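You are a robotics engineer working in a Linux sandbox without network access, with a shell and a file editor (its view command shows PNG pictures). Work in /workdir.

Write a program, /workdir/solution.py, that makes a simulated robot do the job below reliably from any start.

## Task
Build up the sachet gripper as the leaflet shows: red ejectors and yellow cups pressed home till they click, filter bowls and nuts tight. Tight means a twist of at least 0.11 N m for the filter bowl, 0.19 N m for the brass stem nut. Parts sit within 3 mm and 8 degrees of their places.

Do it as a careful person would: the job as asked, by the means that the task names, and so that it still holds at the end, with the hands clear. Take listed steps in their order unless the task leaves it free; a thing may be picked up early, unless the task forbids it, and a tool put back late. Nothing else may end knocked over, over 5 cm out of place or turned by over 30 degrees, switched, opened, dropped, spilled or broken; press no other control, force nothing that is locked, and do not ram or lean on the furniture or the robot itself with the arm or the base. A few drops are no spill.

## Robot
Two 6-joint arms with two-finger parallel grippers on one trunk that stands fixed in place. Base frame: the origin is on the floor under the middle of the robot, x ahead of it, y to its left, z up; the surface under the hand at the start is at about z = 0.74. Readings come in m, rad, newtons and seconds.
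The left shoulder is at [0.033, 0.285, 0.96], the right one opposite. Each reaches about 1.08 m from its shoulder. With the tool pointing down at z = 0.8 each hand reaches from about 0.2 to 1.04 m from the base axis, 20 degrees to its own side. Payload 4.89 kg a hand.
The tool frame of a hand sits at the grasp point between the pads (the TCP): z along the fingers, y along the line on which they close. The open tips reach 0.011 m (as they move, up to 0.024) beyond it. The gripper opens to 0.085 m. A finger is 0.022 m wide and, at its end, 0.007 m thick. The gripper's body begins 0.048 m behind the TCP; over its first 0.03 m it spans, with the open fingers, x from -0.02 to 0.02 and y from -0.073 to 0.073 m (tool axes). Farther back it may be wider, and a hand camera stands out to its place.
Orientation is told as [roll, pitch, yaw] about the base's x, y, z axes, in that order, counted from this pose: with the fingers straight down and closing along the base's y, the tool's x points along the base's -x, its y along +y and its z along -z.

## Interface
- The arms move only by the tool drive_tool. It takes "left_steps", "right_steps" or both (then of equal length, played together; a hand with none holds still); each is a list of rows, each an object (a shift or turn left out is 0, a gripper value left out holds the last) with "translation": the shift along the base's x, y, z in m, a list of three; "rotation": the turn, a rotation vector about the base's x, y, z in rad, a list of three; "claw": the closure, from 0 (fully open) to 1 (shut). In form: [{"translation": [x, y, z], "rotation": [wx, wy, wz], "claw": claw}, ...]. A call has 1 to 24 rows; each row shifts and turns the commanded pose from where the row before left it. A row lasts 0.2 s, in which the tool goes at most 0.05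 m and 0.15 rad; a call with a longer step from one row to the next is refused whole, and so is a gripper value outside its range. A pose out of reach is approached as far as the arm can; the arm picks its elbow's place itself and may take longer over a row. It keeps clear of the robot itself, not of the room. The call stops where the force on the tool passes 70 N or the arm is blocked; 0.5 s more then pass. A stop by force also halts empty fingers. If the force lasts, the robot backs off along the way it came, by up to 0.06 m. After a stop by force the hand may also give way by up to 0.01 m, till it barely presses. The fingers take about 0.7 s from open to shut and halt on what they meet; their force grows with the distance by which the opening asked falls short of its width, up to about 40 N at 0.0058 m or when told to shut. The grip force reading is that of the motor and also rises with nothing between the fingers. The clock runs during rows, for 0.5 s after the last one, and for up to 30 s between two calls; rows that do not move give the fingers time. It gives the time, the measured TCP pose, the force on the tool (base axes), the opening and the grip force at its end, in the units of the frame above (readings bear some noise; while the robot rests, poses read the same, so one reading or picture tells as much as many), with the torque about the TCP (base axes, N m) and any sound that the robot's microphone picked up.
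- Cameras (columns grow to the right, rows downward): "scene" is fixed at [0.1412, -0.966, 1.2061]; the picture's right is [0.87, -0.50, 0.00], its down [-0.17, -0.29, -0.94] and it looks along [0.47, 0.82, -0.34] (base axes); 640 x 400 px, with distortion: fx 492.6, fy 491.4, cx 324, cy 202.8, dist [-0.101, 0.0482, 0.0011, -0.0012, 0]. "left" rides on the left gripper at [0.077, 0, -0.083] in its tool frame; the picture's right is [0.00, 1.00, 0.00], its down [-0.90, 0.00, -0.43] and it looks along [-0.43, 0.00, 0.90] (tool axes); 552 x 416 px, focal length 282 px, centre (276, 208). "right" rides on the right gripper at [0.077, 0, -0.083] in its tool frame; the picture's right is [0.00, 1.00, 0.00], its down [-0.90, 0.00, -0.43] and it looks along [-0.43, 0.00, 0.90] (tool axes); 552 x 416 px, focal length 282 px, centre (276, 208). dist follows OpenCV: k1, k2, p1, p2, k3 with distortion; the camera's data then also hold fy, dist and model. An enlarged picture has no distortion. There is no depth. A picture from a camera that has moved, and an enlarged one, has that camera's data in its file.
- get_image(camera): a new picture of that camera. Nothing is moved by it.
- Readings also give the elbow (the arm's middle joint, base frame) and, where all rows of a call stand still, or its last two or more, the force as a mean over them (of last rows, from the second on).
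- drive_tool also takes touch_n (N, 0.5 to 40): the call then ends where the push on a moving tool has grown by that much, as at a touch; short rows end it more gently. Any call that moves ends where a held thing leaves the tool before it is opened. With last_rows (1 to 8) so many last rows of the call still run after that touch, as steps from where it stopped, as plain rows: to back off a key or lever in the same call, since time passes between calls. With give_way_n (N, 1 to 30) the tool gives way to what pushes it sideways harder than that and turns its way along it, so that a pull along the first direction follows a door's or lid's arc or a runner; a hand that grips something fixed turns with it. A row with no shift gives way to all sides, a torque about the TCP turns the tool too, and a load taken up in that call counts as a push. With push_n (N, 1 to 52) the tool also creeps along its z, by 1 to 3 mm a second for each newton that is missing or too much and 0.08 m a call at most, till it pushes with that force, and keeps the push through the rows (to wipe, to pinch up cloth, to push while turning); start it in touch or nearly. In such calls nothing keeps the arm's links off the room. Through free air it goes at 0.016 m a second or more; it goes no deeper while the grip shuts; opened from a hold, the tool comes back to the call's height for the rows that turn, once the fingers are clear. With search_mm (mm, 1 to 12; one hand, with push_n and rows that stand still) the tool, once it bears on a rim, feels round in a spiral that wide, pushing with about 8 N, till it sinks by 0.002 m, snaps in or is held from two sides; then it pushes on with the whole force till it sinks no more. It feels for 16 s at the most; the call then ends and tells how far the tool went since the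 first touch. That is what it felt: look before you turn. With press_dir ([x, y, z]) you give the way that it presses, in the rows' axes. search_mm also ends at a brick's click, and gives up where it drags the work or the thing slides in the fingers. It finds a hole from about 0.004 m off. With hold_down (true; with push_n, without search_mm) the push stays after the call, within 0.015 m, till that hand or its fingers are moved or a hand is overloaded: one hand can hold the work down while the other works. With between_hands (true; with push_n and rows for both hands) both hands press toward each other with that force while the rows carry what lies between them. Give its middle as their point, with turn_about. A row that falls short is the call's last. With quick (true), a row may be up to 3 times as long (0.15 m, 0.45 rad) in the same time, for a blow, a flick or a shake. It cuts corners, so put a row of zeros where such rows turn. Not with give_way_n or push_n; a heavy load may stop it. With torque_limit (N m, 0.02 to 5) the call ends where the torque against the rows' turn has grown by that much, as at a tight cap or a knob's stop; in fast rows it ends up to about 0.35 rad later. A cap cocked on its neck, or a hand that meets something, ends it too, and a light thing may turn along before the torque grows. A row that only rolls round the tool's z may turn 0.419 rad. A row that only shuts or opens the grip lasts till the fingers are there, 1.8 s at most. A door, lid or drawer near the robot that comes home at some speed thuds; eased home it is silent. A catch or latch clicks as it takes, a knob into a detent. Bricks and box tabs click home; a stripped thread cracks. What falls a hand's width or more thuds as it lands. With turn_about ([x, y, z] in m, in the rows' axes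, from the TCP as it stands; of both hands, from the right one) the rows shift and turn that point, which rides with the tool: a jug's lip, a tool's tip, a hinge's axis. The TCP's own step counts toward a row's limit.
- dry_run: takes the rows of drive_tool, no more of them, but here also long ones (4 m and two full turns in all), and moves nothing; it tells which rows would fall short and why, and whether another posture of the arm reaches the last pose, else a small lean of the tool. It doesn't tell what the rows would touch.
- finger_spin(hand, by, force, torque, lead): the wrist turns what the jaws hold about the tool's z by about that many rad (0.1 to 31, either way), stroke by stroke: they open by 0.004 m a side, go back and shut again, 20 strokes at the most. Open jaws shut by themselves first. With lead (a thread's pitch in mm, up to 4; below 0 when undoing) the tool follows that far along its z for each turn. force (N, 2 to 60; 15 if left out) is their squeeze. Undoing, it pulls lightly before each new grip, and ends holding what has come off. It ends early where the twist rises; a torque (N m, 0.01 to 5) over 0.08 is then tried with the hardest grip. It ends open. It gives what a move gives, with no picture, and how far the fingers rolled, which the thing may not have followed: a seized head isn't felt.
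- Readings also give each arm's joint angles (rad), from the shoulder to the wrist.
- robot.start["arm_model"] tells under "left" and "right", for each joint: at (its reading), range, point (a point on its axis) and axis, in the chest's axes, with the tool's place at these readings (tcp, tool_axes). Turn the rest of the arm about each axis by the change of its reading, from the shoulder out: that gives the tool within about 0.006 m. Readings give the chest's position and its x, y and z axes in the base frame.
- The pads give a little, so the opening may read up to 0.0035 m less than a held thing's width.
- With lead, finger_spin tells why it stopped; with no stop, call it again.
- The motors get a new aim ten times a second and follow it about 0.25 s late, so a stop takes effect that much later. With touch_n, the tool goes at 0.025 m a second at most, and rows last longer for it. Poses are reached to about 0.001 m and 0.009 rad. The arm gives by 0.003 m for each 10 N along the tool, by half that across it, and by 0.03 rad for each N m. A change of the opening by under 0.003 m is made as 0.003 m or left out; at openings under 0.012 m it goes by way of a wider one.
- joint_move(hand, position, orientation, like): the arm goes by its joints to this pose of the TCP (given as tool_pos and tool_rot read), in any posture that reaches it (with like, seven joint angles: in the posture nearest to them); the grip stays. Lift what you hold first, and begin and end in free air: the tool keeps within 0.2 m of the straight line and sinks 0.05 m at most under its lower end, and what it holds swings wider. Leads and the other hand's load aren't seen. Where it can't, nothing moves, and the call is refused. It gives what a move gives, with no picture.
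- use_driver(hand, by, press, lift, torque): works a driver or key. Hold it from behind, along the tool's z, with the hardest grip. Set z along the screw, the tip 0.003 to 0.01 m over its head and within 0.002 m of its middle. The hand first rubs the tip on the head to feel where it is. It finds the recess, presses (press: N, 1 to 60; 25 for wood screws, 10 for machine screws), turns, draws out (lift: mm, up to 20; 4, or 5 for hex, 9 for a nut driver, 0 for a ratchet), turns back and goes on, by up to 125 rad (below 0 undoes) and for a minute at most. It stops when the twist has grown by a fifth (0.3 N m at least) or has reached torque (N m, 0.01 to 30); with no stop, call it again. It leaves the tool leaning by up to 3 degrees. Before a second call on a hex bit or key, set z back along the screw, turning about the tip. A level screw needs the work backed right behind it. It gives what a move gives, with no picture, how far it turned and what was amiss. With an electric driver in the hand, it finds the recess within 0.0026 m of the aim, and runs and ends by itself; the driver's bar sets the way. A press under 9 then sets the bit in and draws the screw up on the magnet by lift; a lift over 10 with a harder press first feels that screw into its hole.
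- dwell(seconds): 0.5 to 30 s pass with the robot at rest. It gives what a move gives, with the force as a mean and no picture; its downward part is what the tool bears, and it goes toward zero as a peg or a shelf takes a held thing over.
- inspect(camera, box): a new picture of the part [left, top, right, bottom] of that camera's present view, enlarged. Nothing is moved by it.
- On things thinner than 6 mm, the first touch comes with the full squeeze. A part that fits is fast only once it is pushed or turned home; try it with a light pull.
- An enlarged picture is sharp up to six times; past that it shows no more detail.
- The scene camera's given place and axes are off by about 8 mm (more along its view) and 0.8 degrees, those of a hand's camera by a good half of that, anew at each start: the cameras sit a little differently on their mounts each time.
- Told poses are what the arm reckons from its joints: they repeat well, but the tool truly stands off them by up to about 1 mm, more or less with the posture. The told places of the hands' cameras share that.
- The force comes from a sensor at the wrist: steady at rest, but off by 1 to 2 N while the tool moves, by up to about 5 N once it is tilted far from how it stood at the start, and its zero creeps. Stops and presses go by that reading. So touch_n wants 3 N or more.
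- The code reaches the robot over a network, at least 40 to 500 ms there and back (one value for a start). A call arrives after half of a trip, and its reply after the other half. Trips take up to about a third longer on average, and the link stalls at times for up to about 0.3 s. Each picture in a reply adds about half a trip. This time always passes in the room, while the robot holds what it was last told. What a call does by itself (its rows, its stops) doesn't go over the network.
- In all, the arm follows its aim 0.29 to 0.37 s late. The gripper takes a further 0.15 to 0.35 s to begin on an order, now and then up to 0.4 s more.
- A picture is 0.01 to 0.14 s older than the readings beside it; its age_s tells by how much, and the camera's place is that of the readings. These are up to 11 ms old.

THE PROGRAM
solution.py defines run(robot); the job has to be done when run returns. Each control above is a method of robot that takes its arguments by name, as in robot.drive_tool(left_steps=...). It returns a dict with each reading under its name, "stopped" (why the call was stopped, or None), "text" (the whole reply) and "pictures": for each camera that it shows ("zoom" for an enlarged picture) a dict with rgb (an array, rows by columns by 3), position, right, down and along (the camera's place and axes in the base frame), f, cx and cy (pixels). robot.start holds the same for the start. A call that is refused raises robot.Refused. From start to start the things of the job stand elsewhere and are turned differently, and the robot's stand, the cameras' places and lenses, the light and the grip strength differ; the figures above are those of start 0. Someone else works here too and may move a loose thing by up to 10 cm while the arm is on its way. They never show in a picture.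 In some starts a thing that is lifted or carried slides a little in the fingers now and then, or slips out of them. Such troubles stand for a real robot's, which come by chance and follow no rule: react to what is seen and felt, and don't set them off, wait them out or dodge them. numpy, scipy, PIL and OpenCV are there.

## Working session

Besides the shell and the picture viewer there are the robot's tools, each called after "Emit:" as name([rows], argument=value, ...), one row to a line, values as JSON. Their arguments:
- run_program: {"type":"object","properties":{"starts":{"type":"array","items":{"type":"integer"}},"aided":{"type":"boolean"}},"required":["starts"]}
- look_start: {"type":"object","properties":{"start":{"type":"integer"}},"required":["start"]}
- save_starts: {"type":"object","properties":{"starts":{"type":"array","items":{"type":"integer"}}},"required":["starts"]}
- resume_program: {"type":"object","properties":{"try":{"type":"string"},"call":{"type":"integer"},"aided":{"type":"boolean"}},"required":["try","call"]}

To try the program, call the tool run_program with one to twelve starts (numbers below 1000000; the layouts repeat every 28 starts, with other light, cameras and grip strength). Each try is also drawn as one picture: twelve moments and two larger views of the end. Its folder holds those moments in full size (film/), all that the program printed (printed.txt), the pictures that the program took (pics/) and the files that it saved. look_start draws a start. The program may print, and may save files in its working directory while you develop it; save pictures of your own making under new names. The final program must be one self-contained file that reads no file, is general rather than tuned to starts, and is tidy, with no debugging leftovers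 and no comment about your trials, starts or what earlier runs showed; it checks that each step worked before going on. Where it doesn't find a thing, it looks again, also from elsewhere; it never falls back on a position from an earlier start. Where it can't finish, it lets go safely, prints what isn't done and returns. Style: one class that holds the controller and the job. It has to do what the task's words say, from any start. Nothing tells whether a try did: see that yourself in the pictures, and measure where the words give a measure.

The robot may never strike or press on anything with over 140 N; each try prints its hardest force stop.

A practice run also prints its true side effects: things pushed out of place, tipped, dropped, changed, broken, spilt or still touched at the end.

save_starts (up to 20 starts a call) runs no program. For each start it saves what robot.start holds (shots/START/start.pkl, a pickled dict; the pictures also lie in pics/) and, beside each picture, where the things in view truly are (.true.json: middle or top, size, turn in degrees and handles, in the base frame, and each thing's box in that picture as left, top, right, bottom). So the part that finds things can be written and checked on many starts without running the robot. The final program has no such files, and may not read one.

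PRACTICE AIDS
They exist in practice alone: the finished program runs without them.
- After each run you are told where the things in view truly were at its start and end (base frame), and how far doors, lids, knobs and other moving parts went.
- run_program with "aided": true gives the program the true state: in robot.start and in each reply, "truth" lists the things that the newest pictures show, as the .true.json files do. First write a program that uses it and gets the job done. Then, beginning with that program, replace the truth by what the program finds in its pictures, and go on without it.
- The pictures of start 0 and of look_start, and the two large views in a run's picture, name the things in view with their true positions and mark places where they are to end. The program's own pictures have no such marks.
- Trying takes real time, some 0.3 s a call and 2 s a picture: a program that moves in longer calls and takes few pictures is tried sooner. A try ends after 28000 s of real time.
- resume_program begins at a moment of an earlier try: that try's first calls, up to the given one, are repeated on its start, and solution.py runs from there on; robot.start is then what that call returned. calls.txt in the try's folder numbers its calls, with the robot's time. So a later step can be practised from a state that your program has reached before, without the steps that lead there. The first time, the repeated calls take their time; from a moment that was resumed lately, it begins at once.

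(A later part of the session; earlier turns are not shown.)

View /tmp/a226.png

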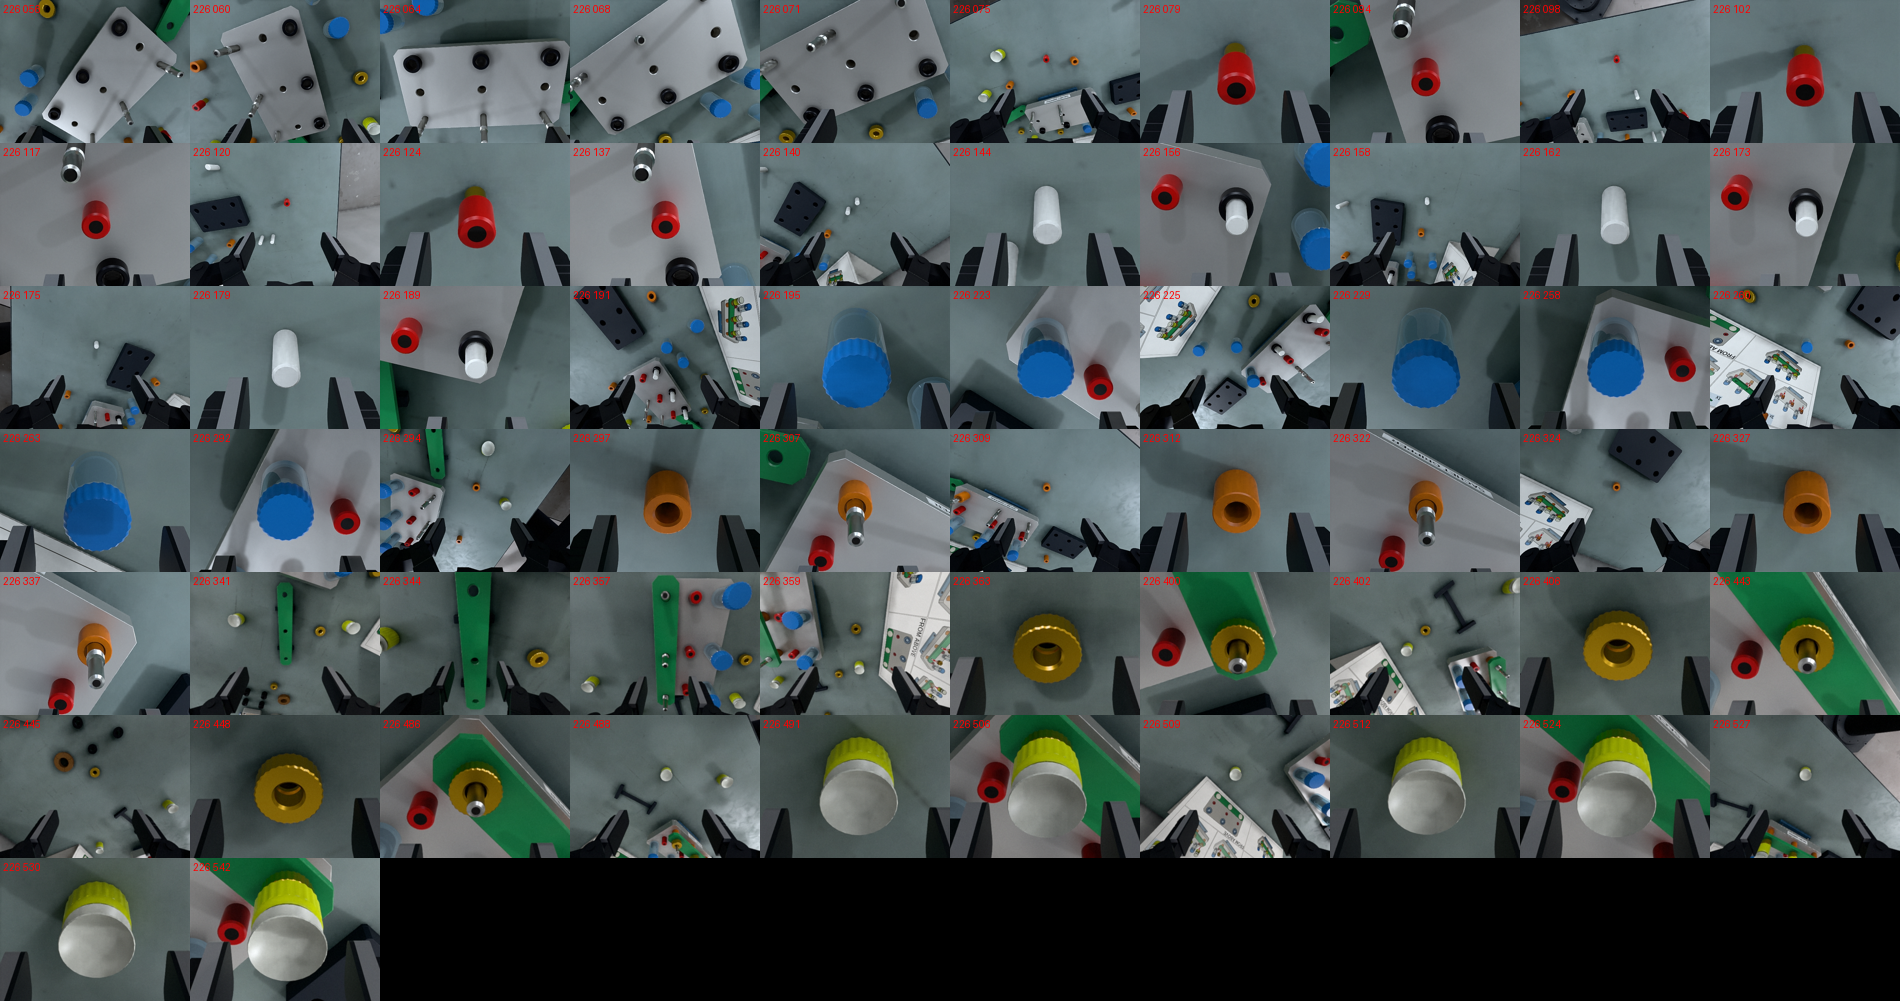

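View /tmp/a228.png

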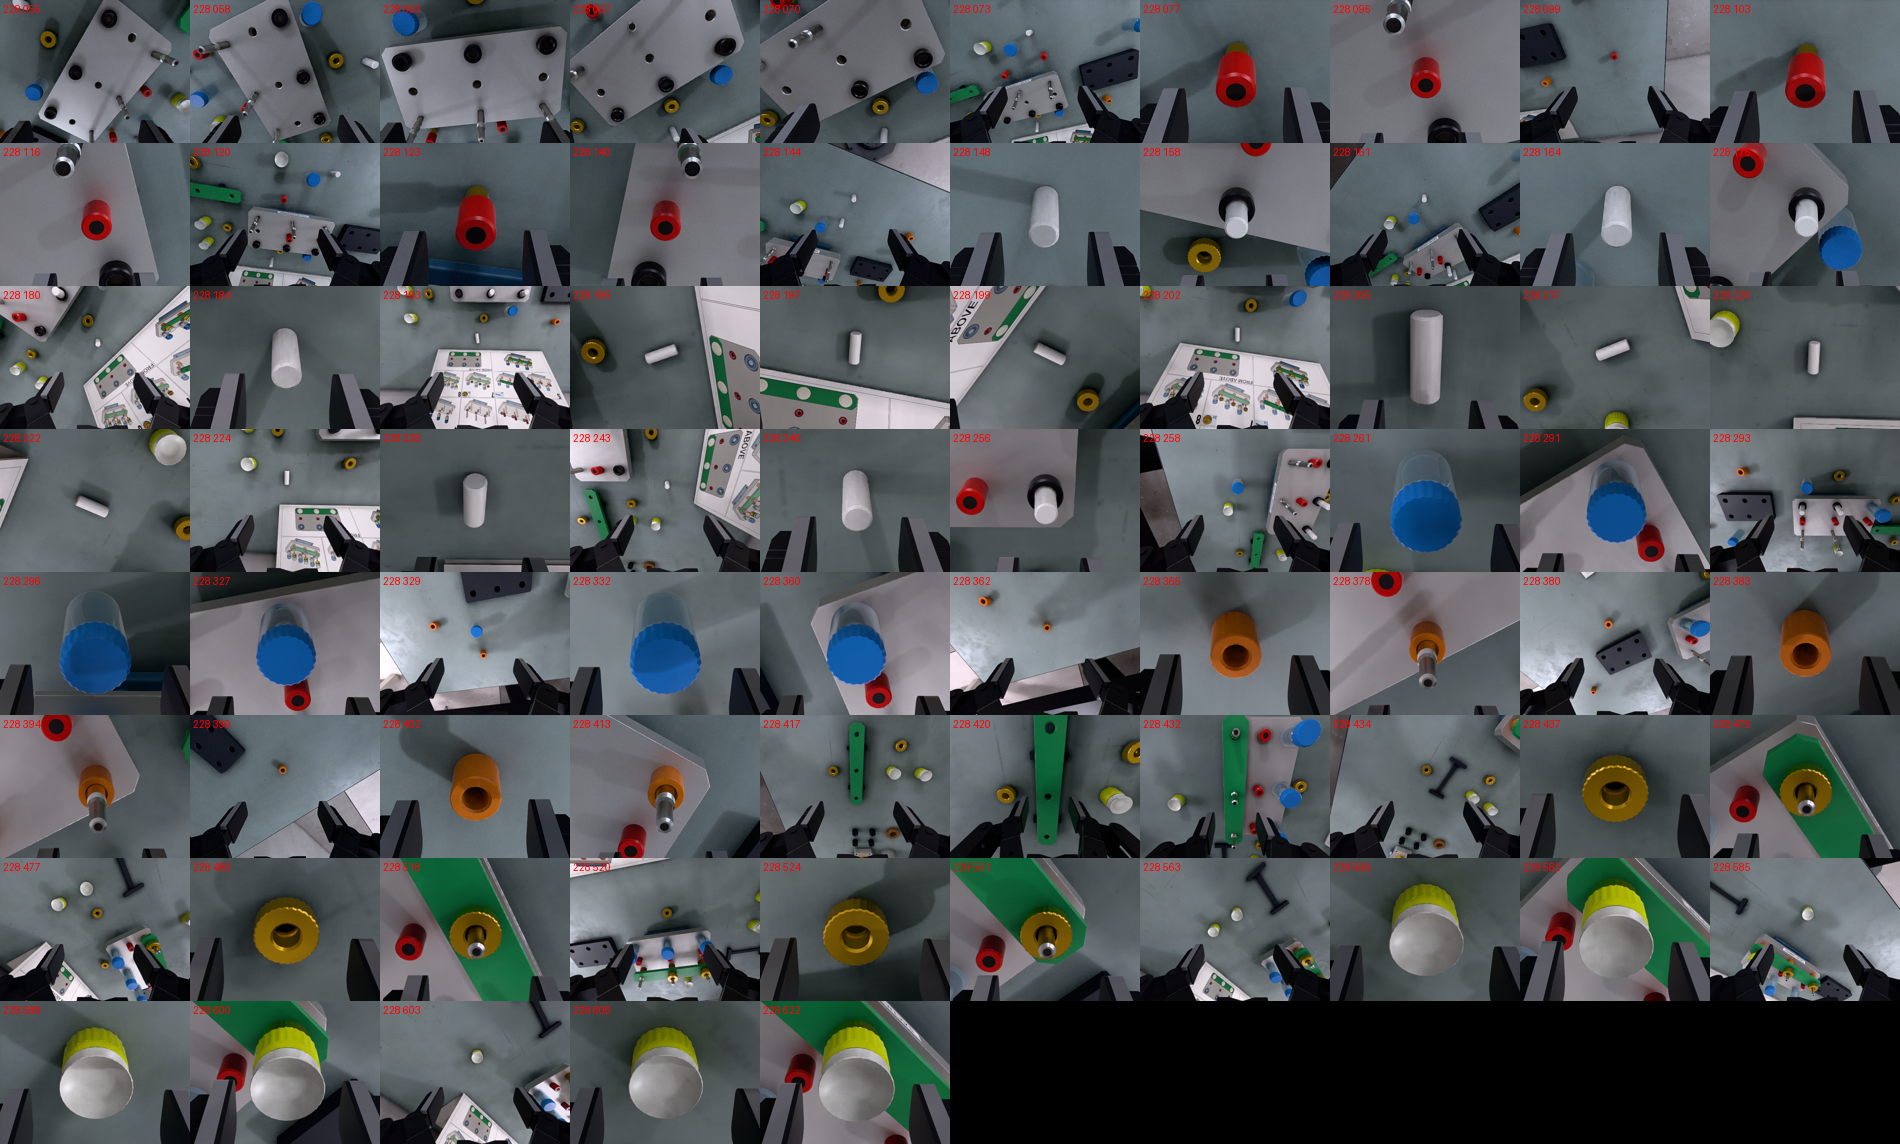

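View /tmp/a231.png

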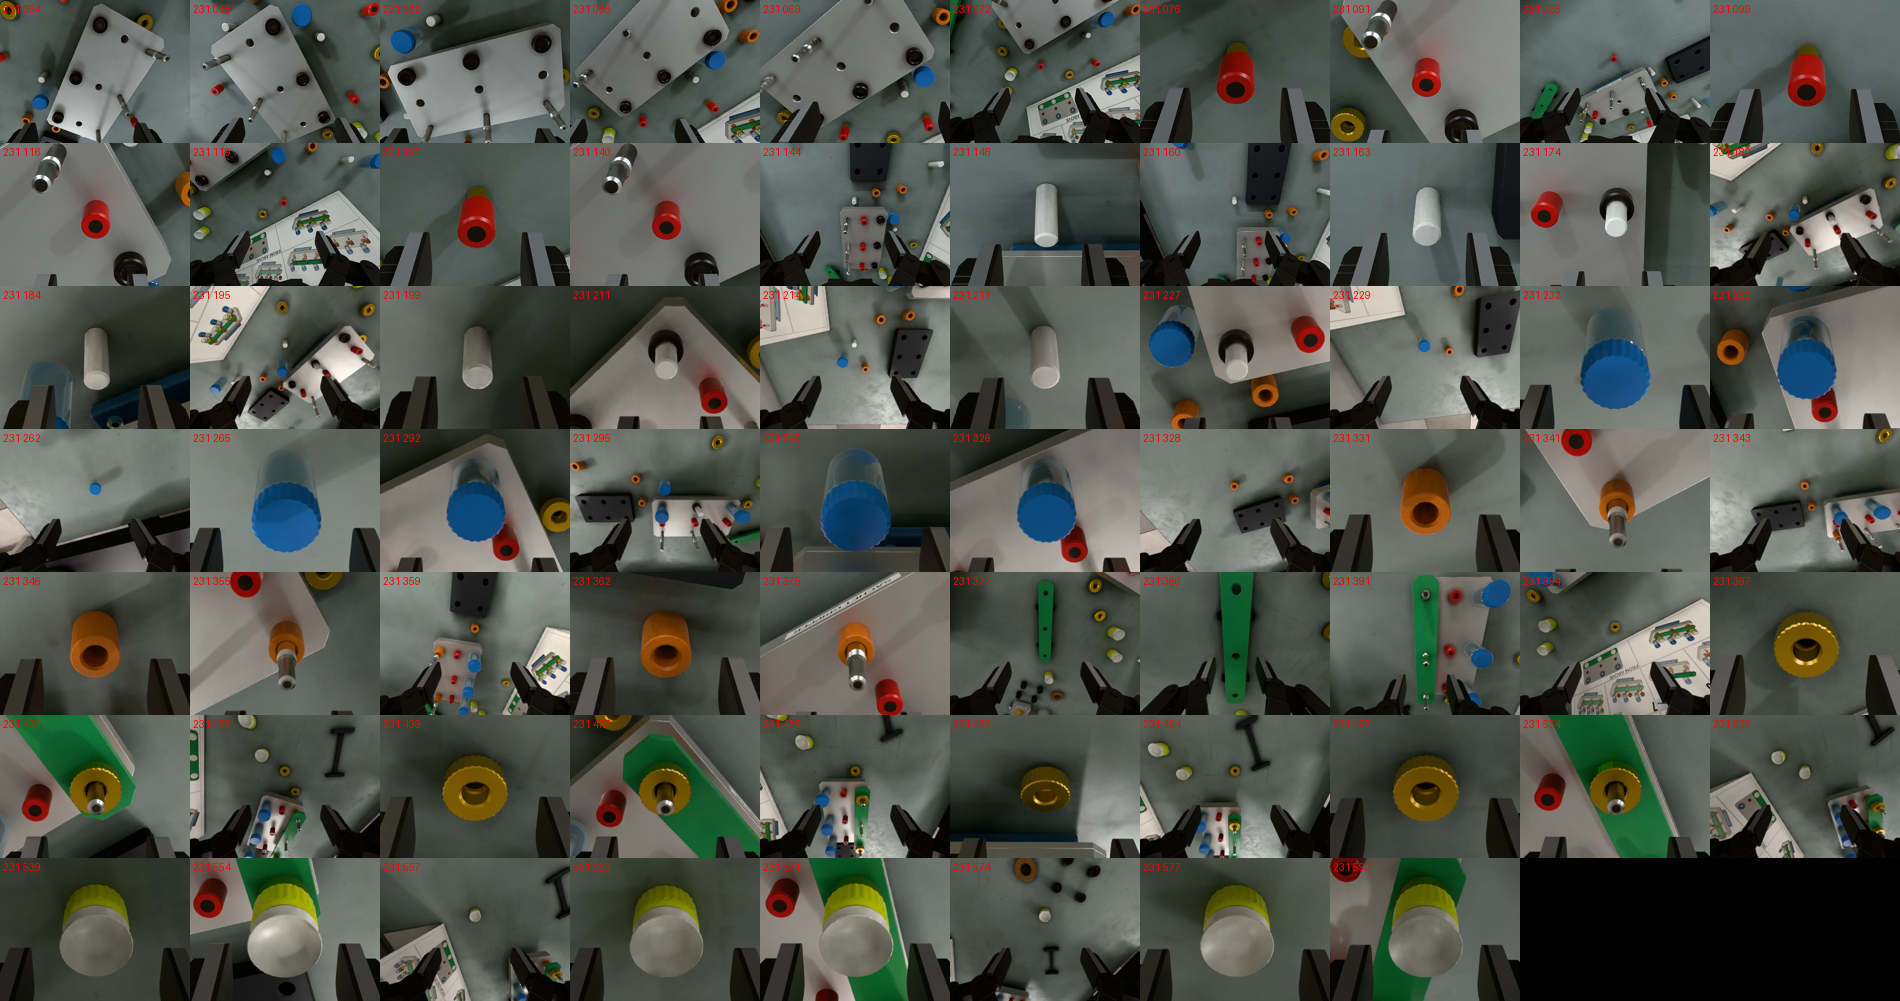

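```bash
cd /workdir; cmp solution.py final_v4.py && cmp solution.py runs/037_start224/solution.py && echo "solution.py is the version that was run"; grep -nE "trace|truth|open\(|pickle|np\.load|imread|imwrite|\.save\(|print\(|TODO|debug" solution.py; grep -nE "^(import|from|class|def) " solution.py; echo; grep -niE "(#|\"\"\").*(start [0-9]|trial|earlier run|tries|seed)" solution.py; sed -n 1,40p solution.py
```

```text
solution.py is the version that was run
1781:            print(f"Stopped: {reason}. Not fitted:", ", ".join(
8:from collections import Counter, namedtuple
9:from contextlib import suppress
10:from functools import lru_cache
11:from itertools import permutations, product
12:from types import SimpleNamespace
14:import cv2
15:import numpy as np
16:from scipy import ndimage
17:from scipy.optimize import least_squares, minimize
18:from scipy.spatial import ConvexHull, KDTree
19:from scipy.spatial.transform import Rotation
82:class SachetGripperJob:
1787:def run(robot):

104:        self.misses = Counter()     # (hand, kind, station) -> failed tries
"""Builds up the sachet gripper with two arms and their hand cameras.

The order is the leaflet's: ejectors, filter elements, filter bowls, spacer
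sleeves, backing plate, stem nuts, cups.  A part that has fallen, or that can
only be taken with a leaning hand, is first stood on a free spot of the bench.
Lengths are in m, angles in rad.
"""
from collections import Counter, namedtuple
from contextlib import suppress
from functools import lru_cache
from itertools import permutations, product
from types import SimpleNamespace

import cv2
import numpy as np
from scipy import ndimage
from scipy.optimize import least_squares, minimize
from scipy.spatial import ConvexHull, KDTree
from scipy.spatial.transform import Rotation

BENCH = 0.74
BENCH_TINT = np.array([0.9, 1.0, 0.97], np.float32)
CELL = 0.004                            # the map of the bench
CELLS = np.stack(np.meshgrid(np.arange(0.1, 1.04, CELL), np.arange(-0.9, 0.7, CELL)), -1)
DECK = BENCH + 0.055                    # top of the manifold block
PITCH, ROW = 0.085, 0.042               # between stations, between rows
MARKS = np.array([(x, k * PITCH, z) for k in (-1, 0, 1)        # bosses and holes
                  for x, z in ((ROW, 0.005), (0, -0.0005))])
PLATE_REST = 0.012                      # height of the rests on which the plate waits

CLEAR = DECK + 0.09                     # what travels stays above this height
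HOVER = CLEAR + 0.03
OPEN, PAD = 0.085, 0.011                # widest gap, half a finger's width
REACH = (0.27, 0.86)                    # easy range from an arm's first axis
LENS = np.array([0.077, 0.0, -0.083])   # the hand camera in the tool frame, and its axes
LENS_AXES = np.array([[0, -0.9028, -0.43], [1, 0, 0], [0, -0.43, 0.9028]])
WRIST = 2.85                            # roll used to either side
LEAN = (-0.58, 0.99)                    # the tool's pitch, camera low and high: a quarter turn
PITCHES = (0.0, -0.2, 0.2, -0.4, 0.4, 0.7, *LEAN)
CRAMPED = 20                            # the cost from which the hand may brush something
```

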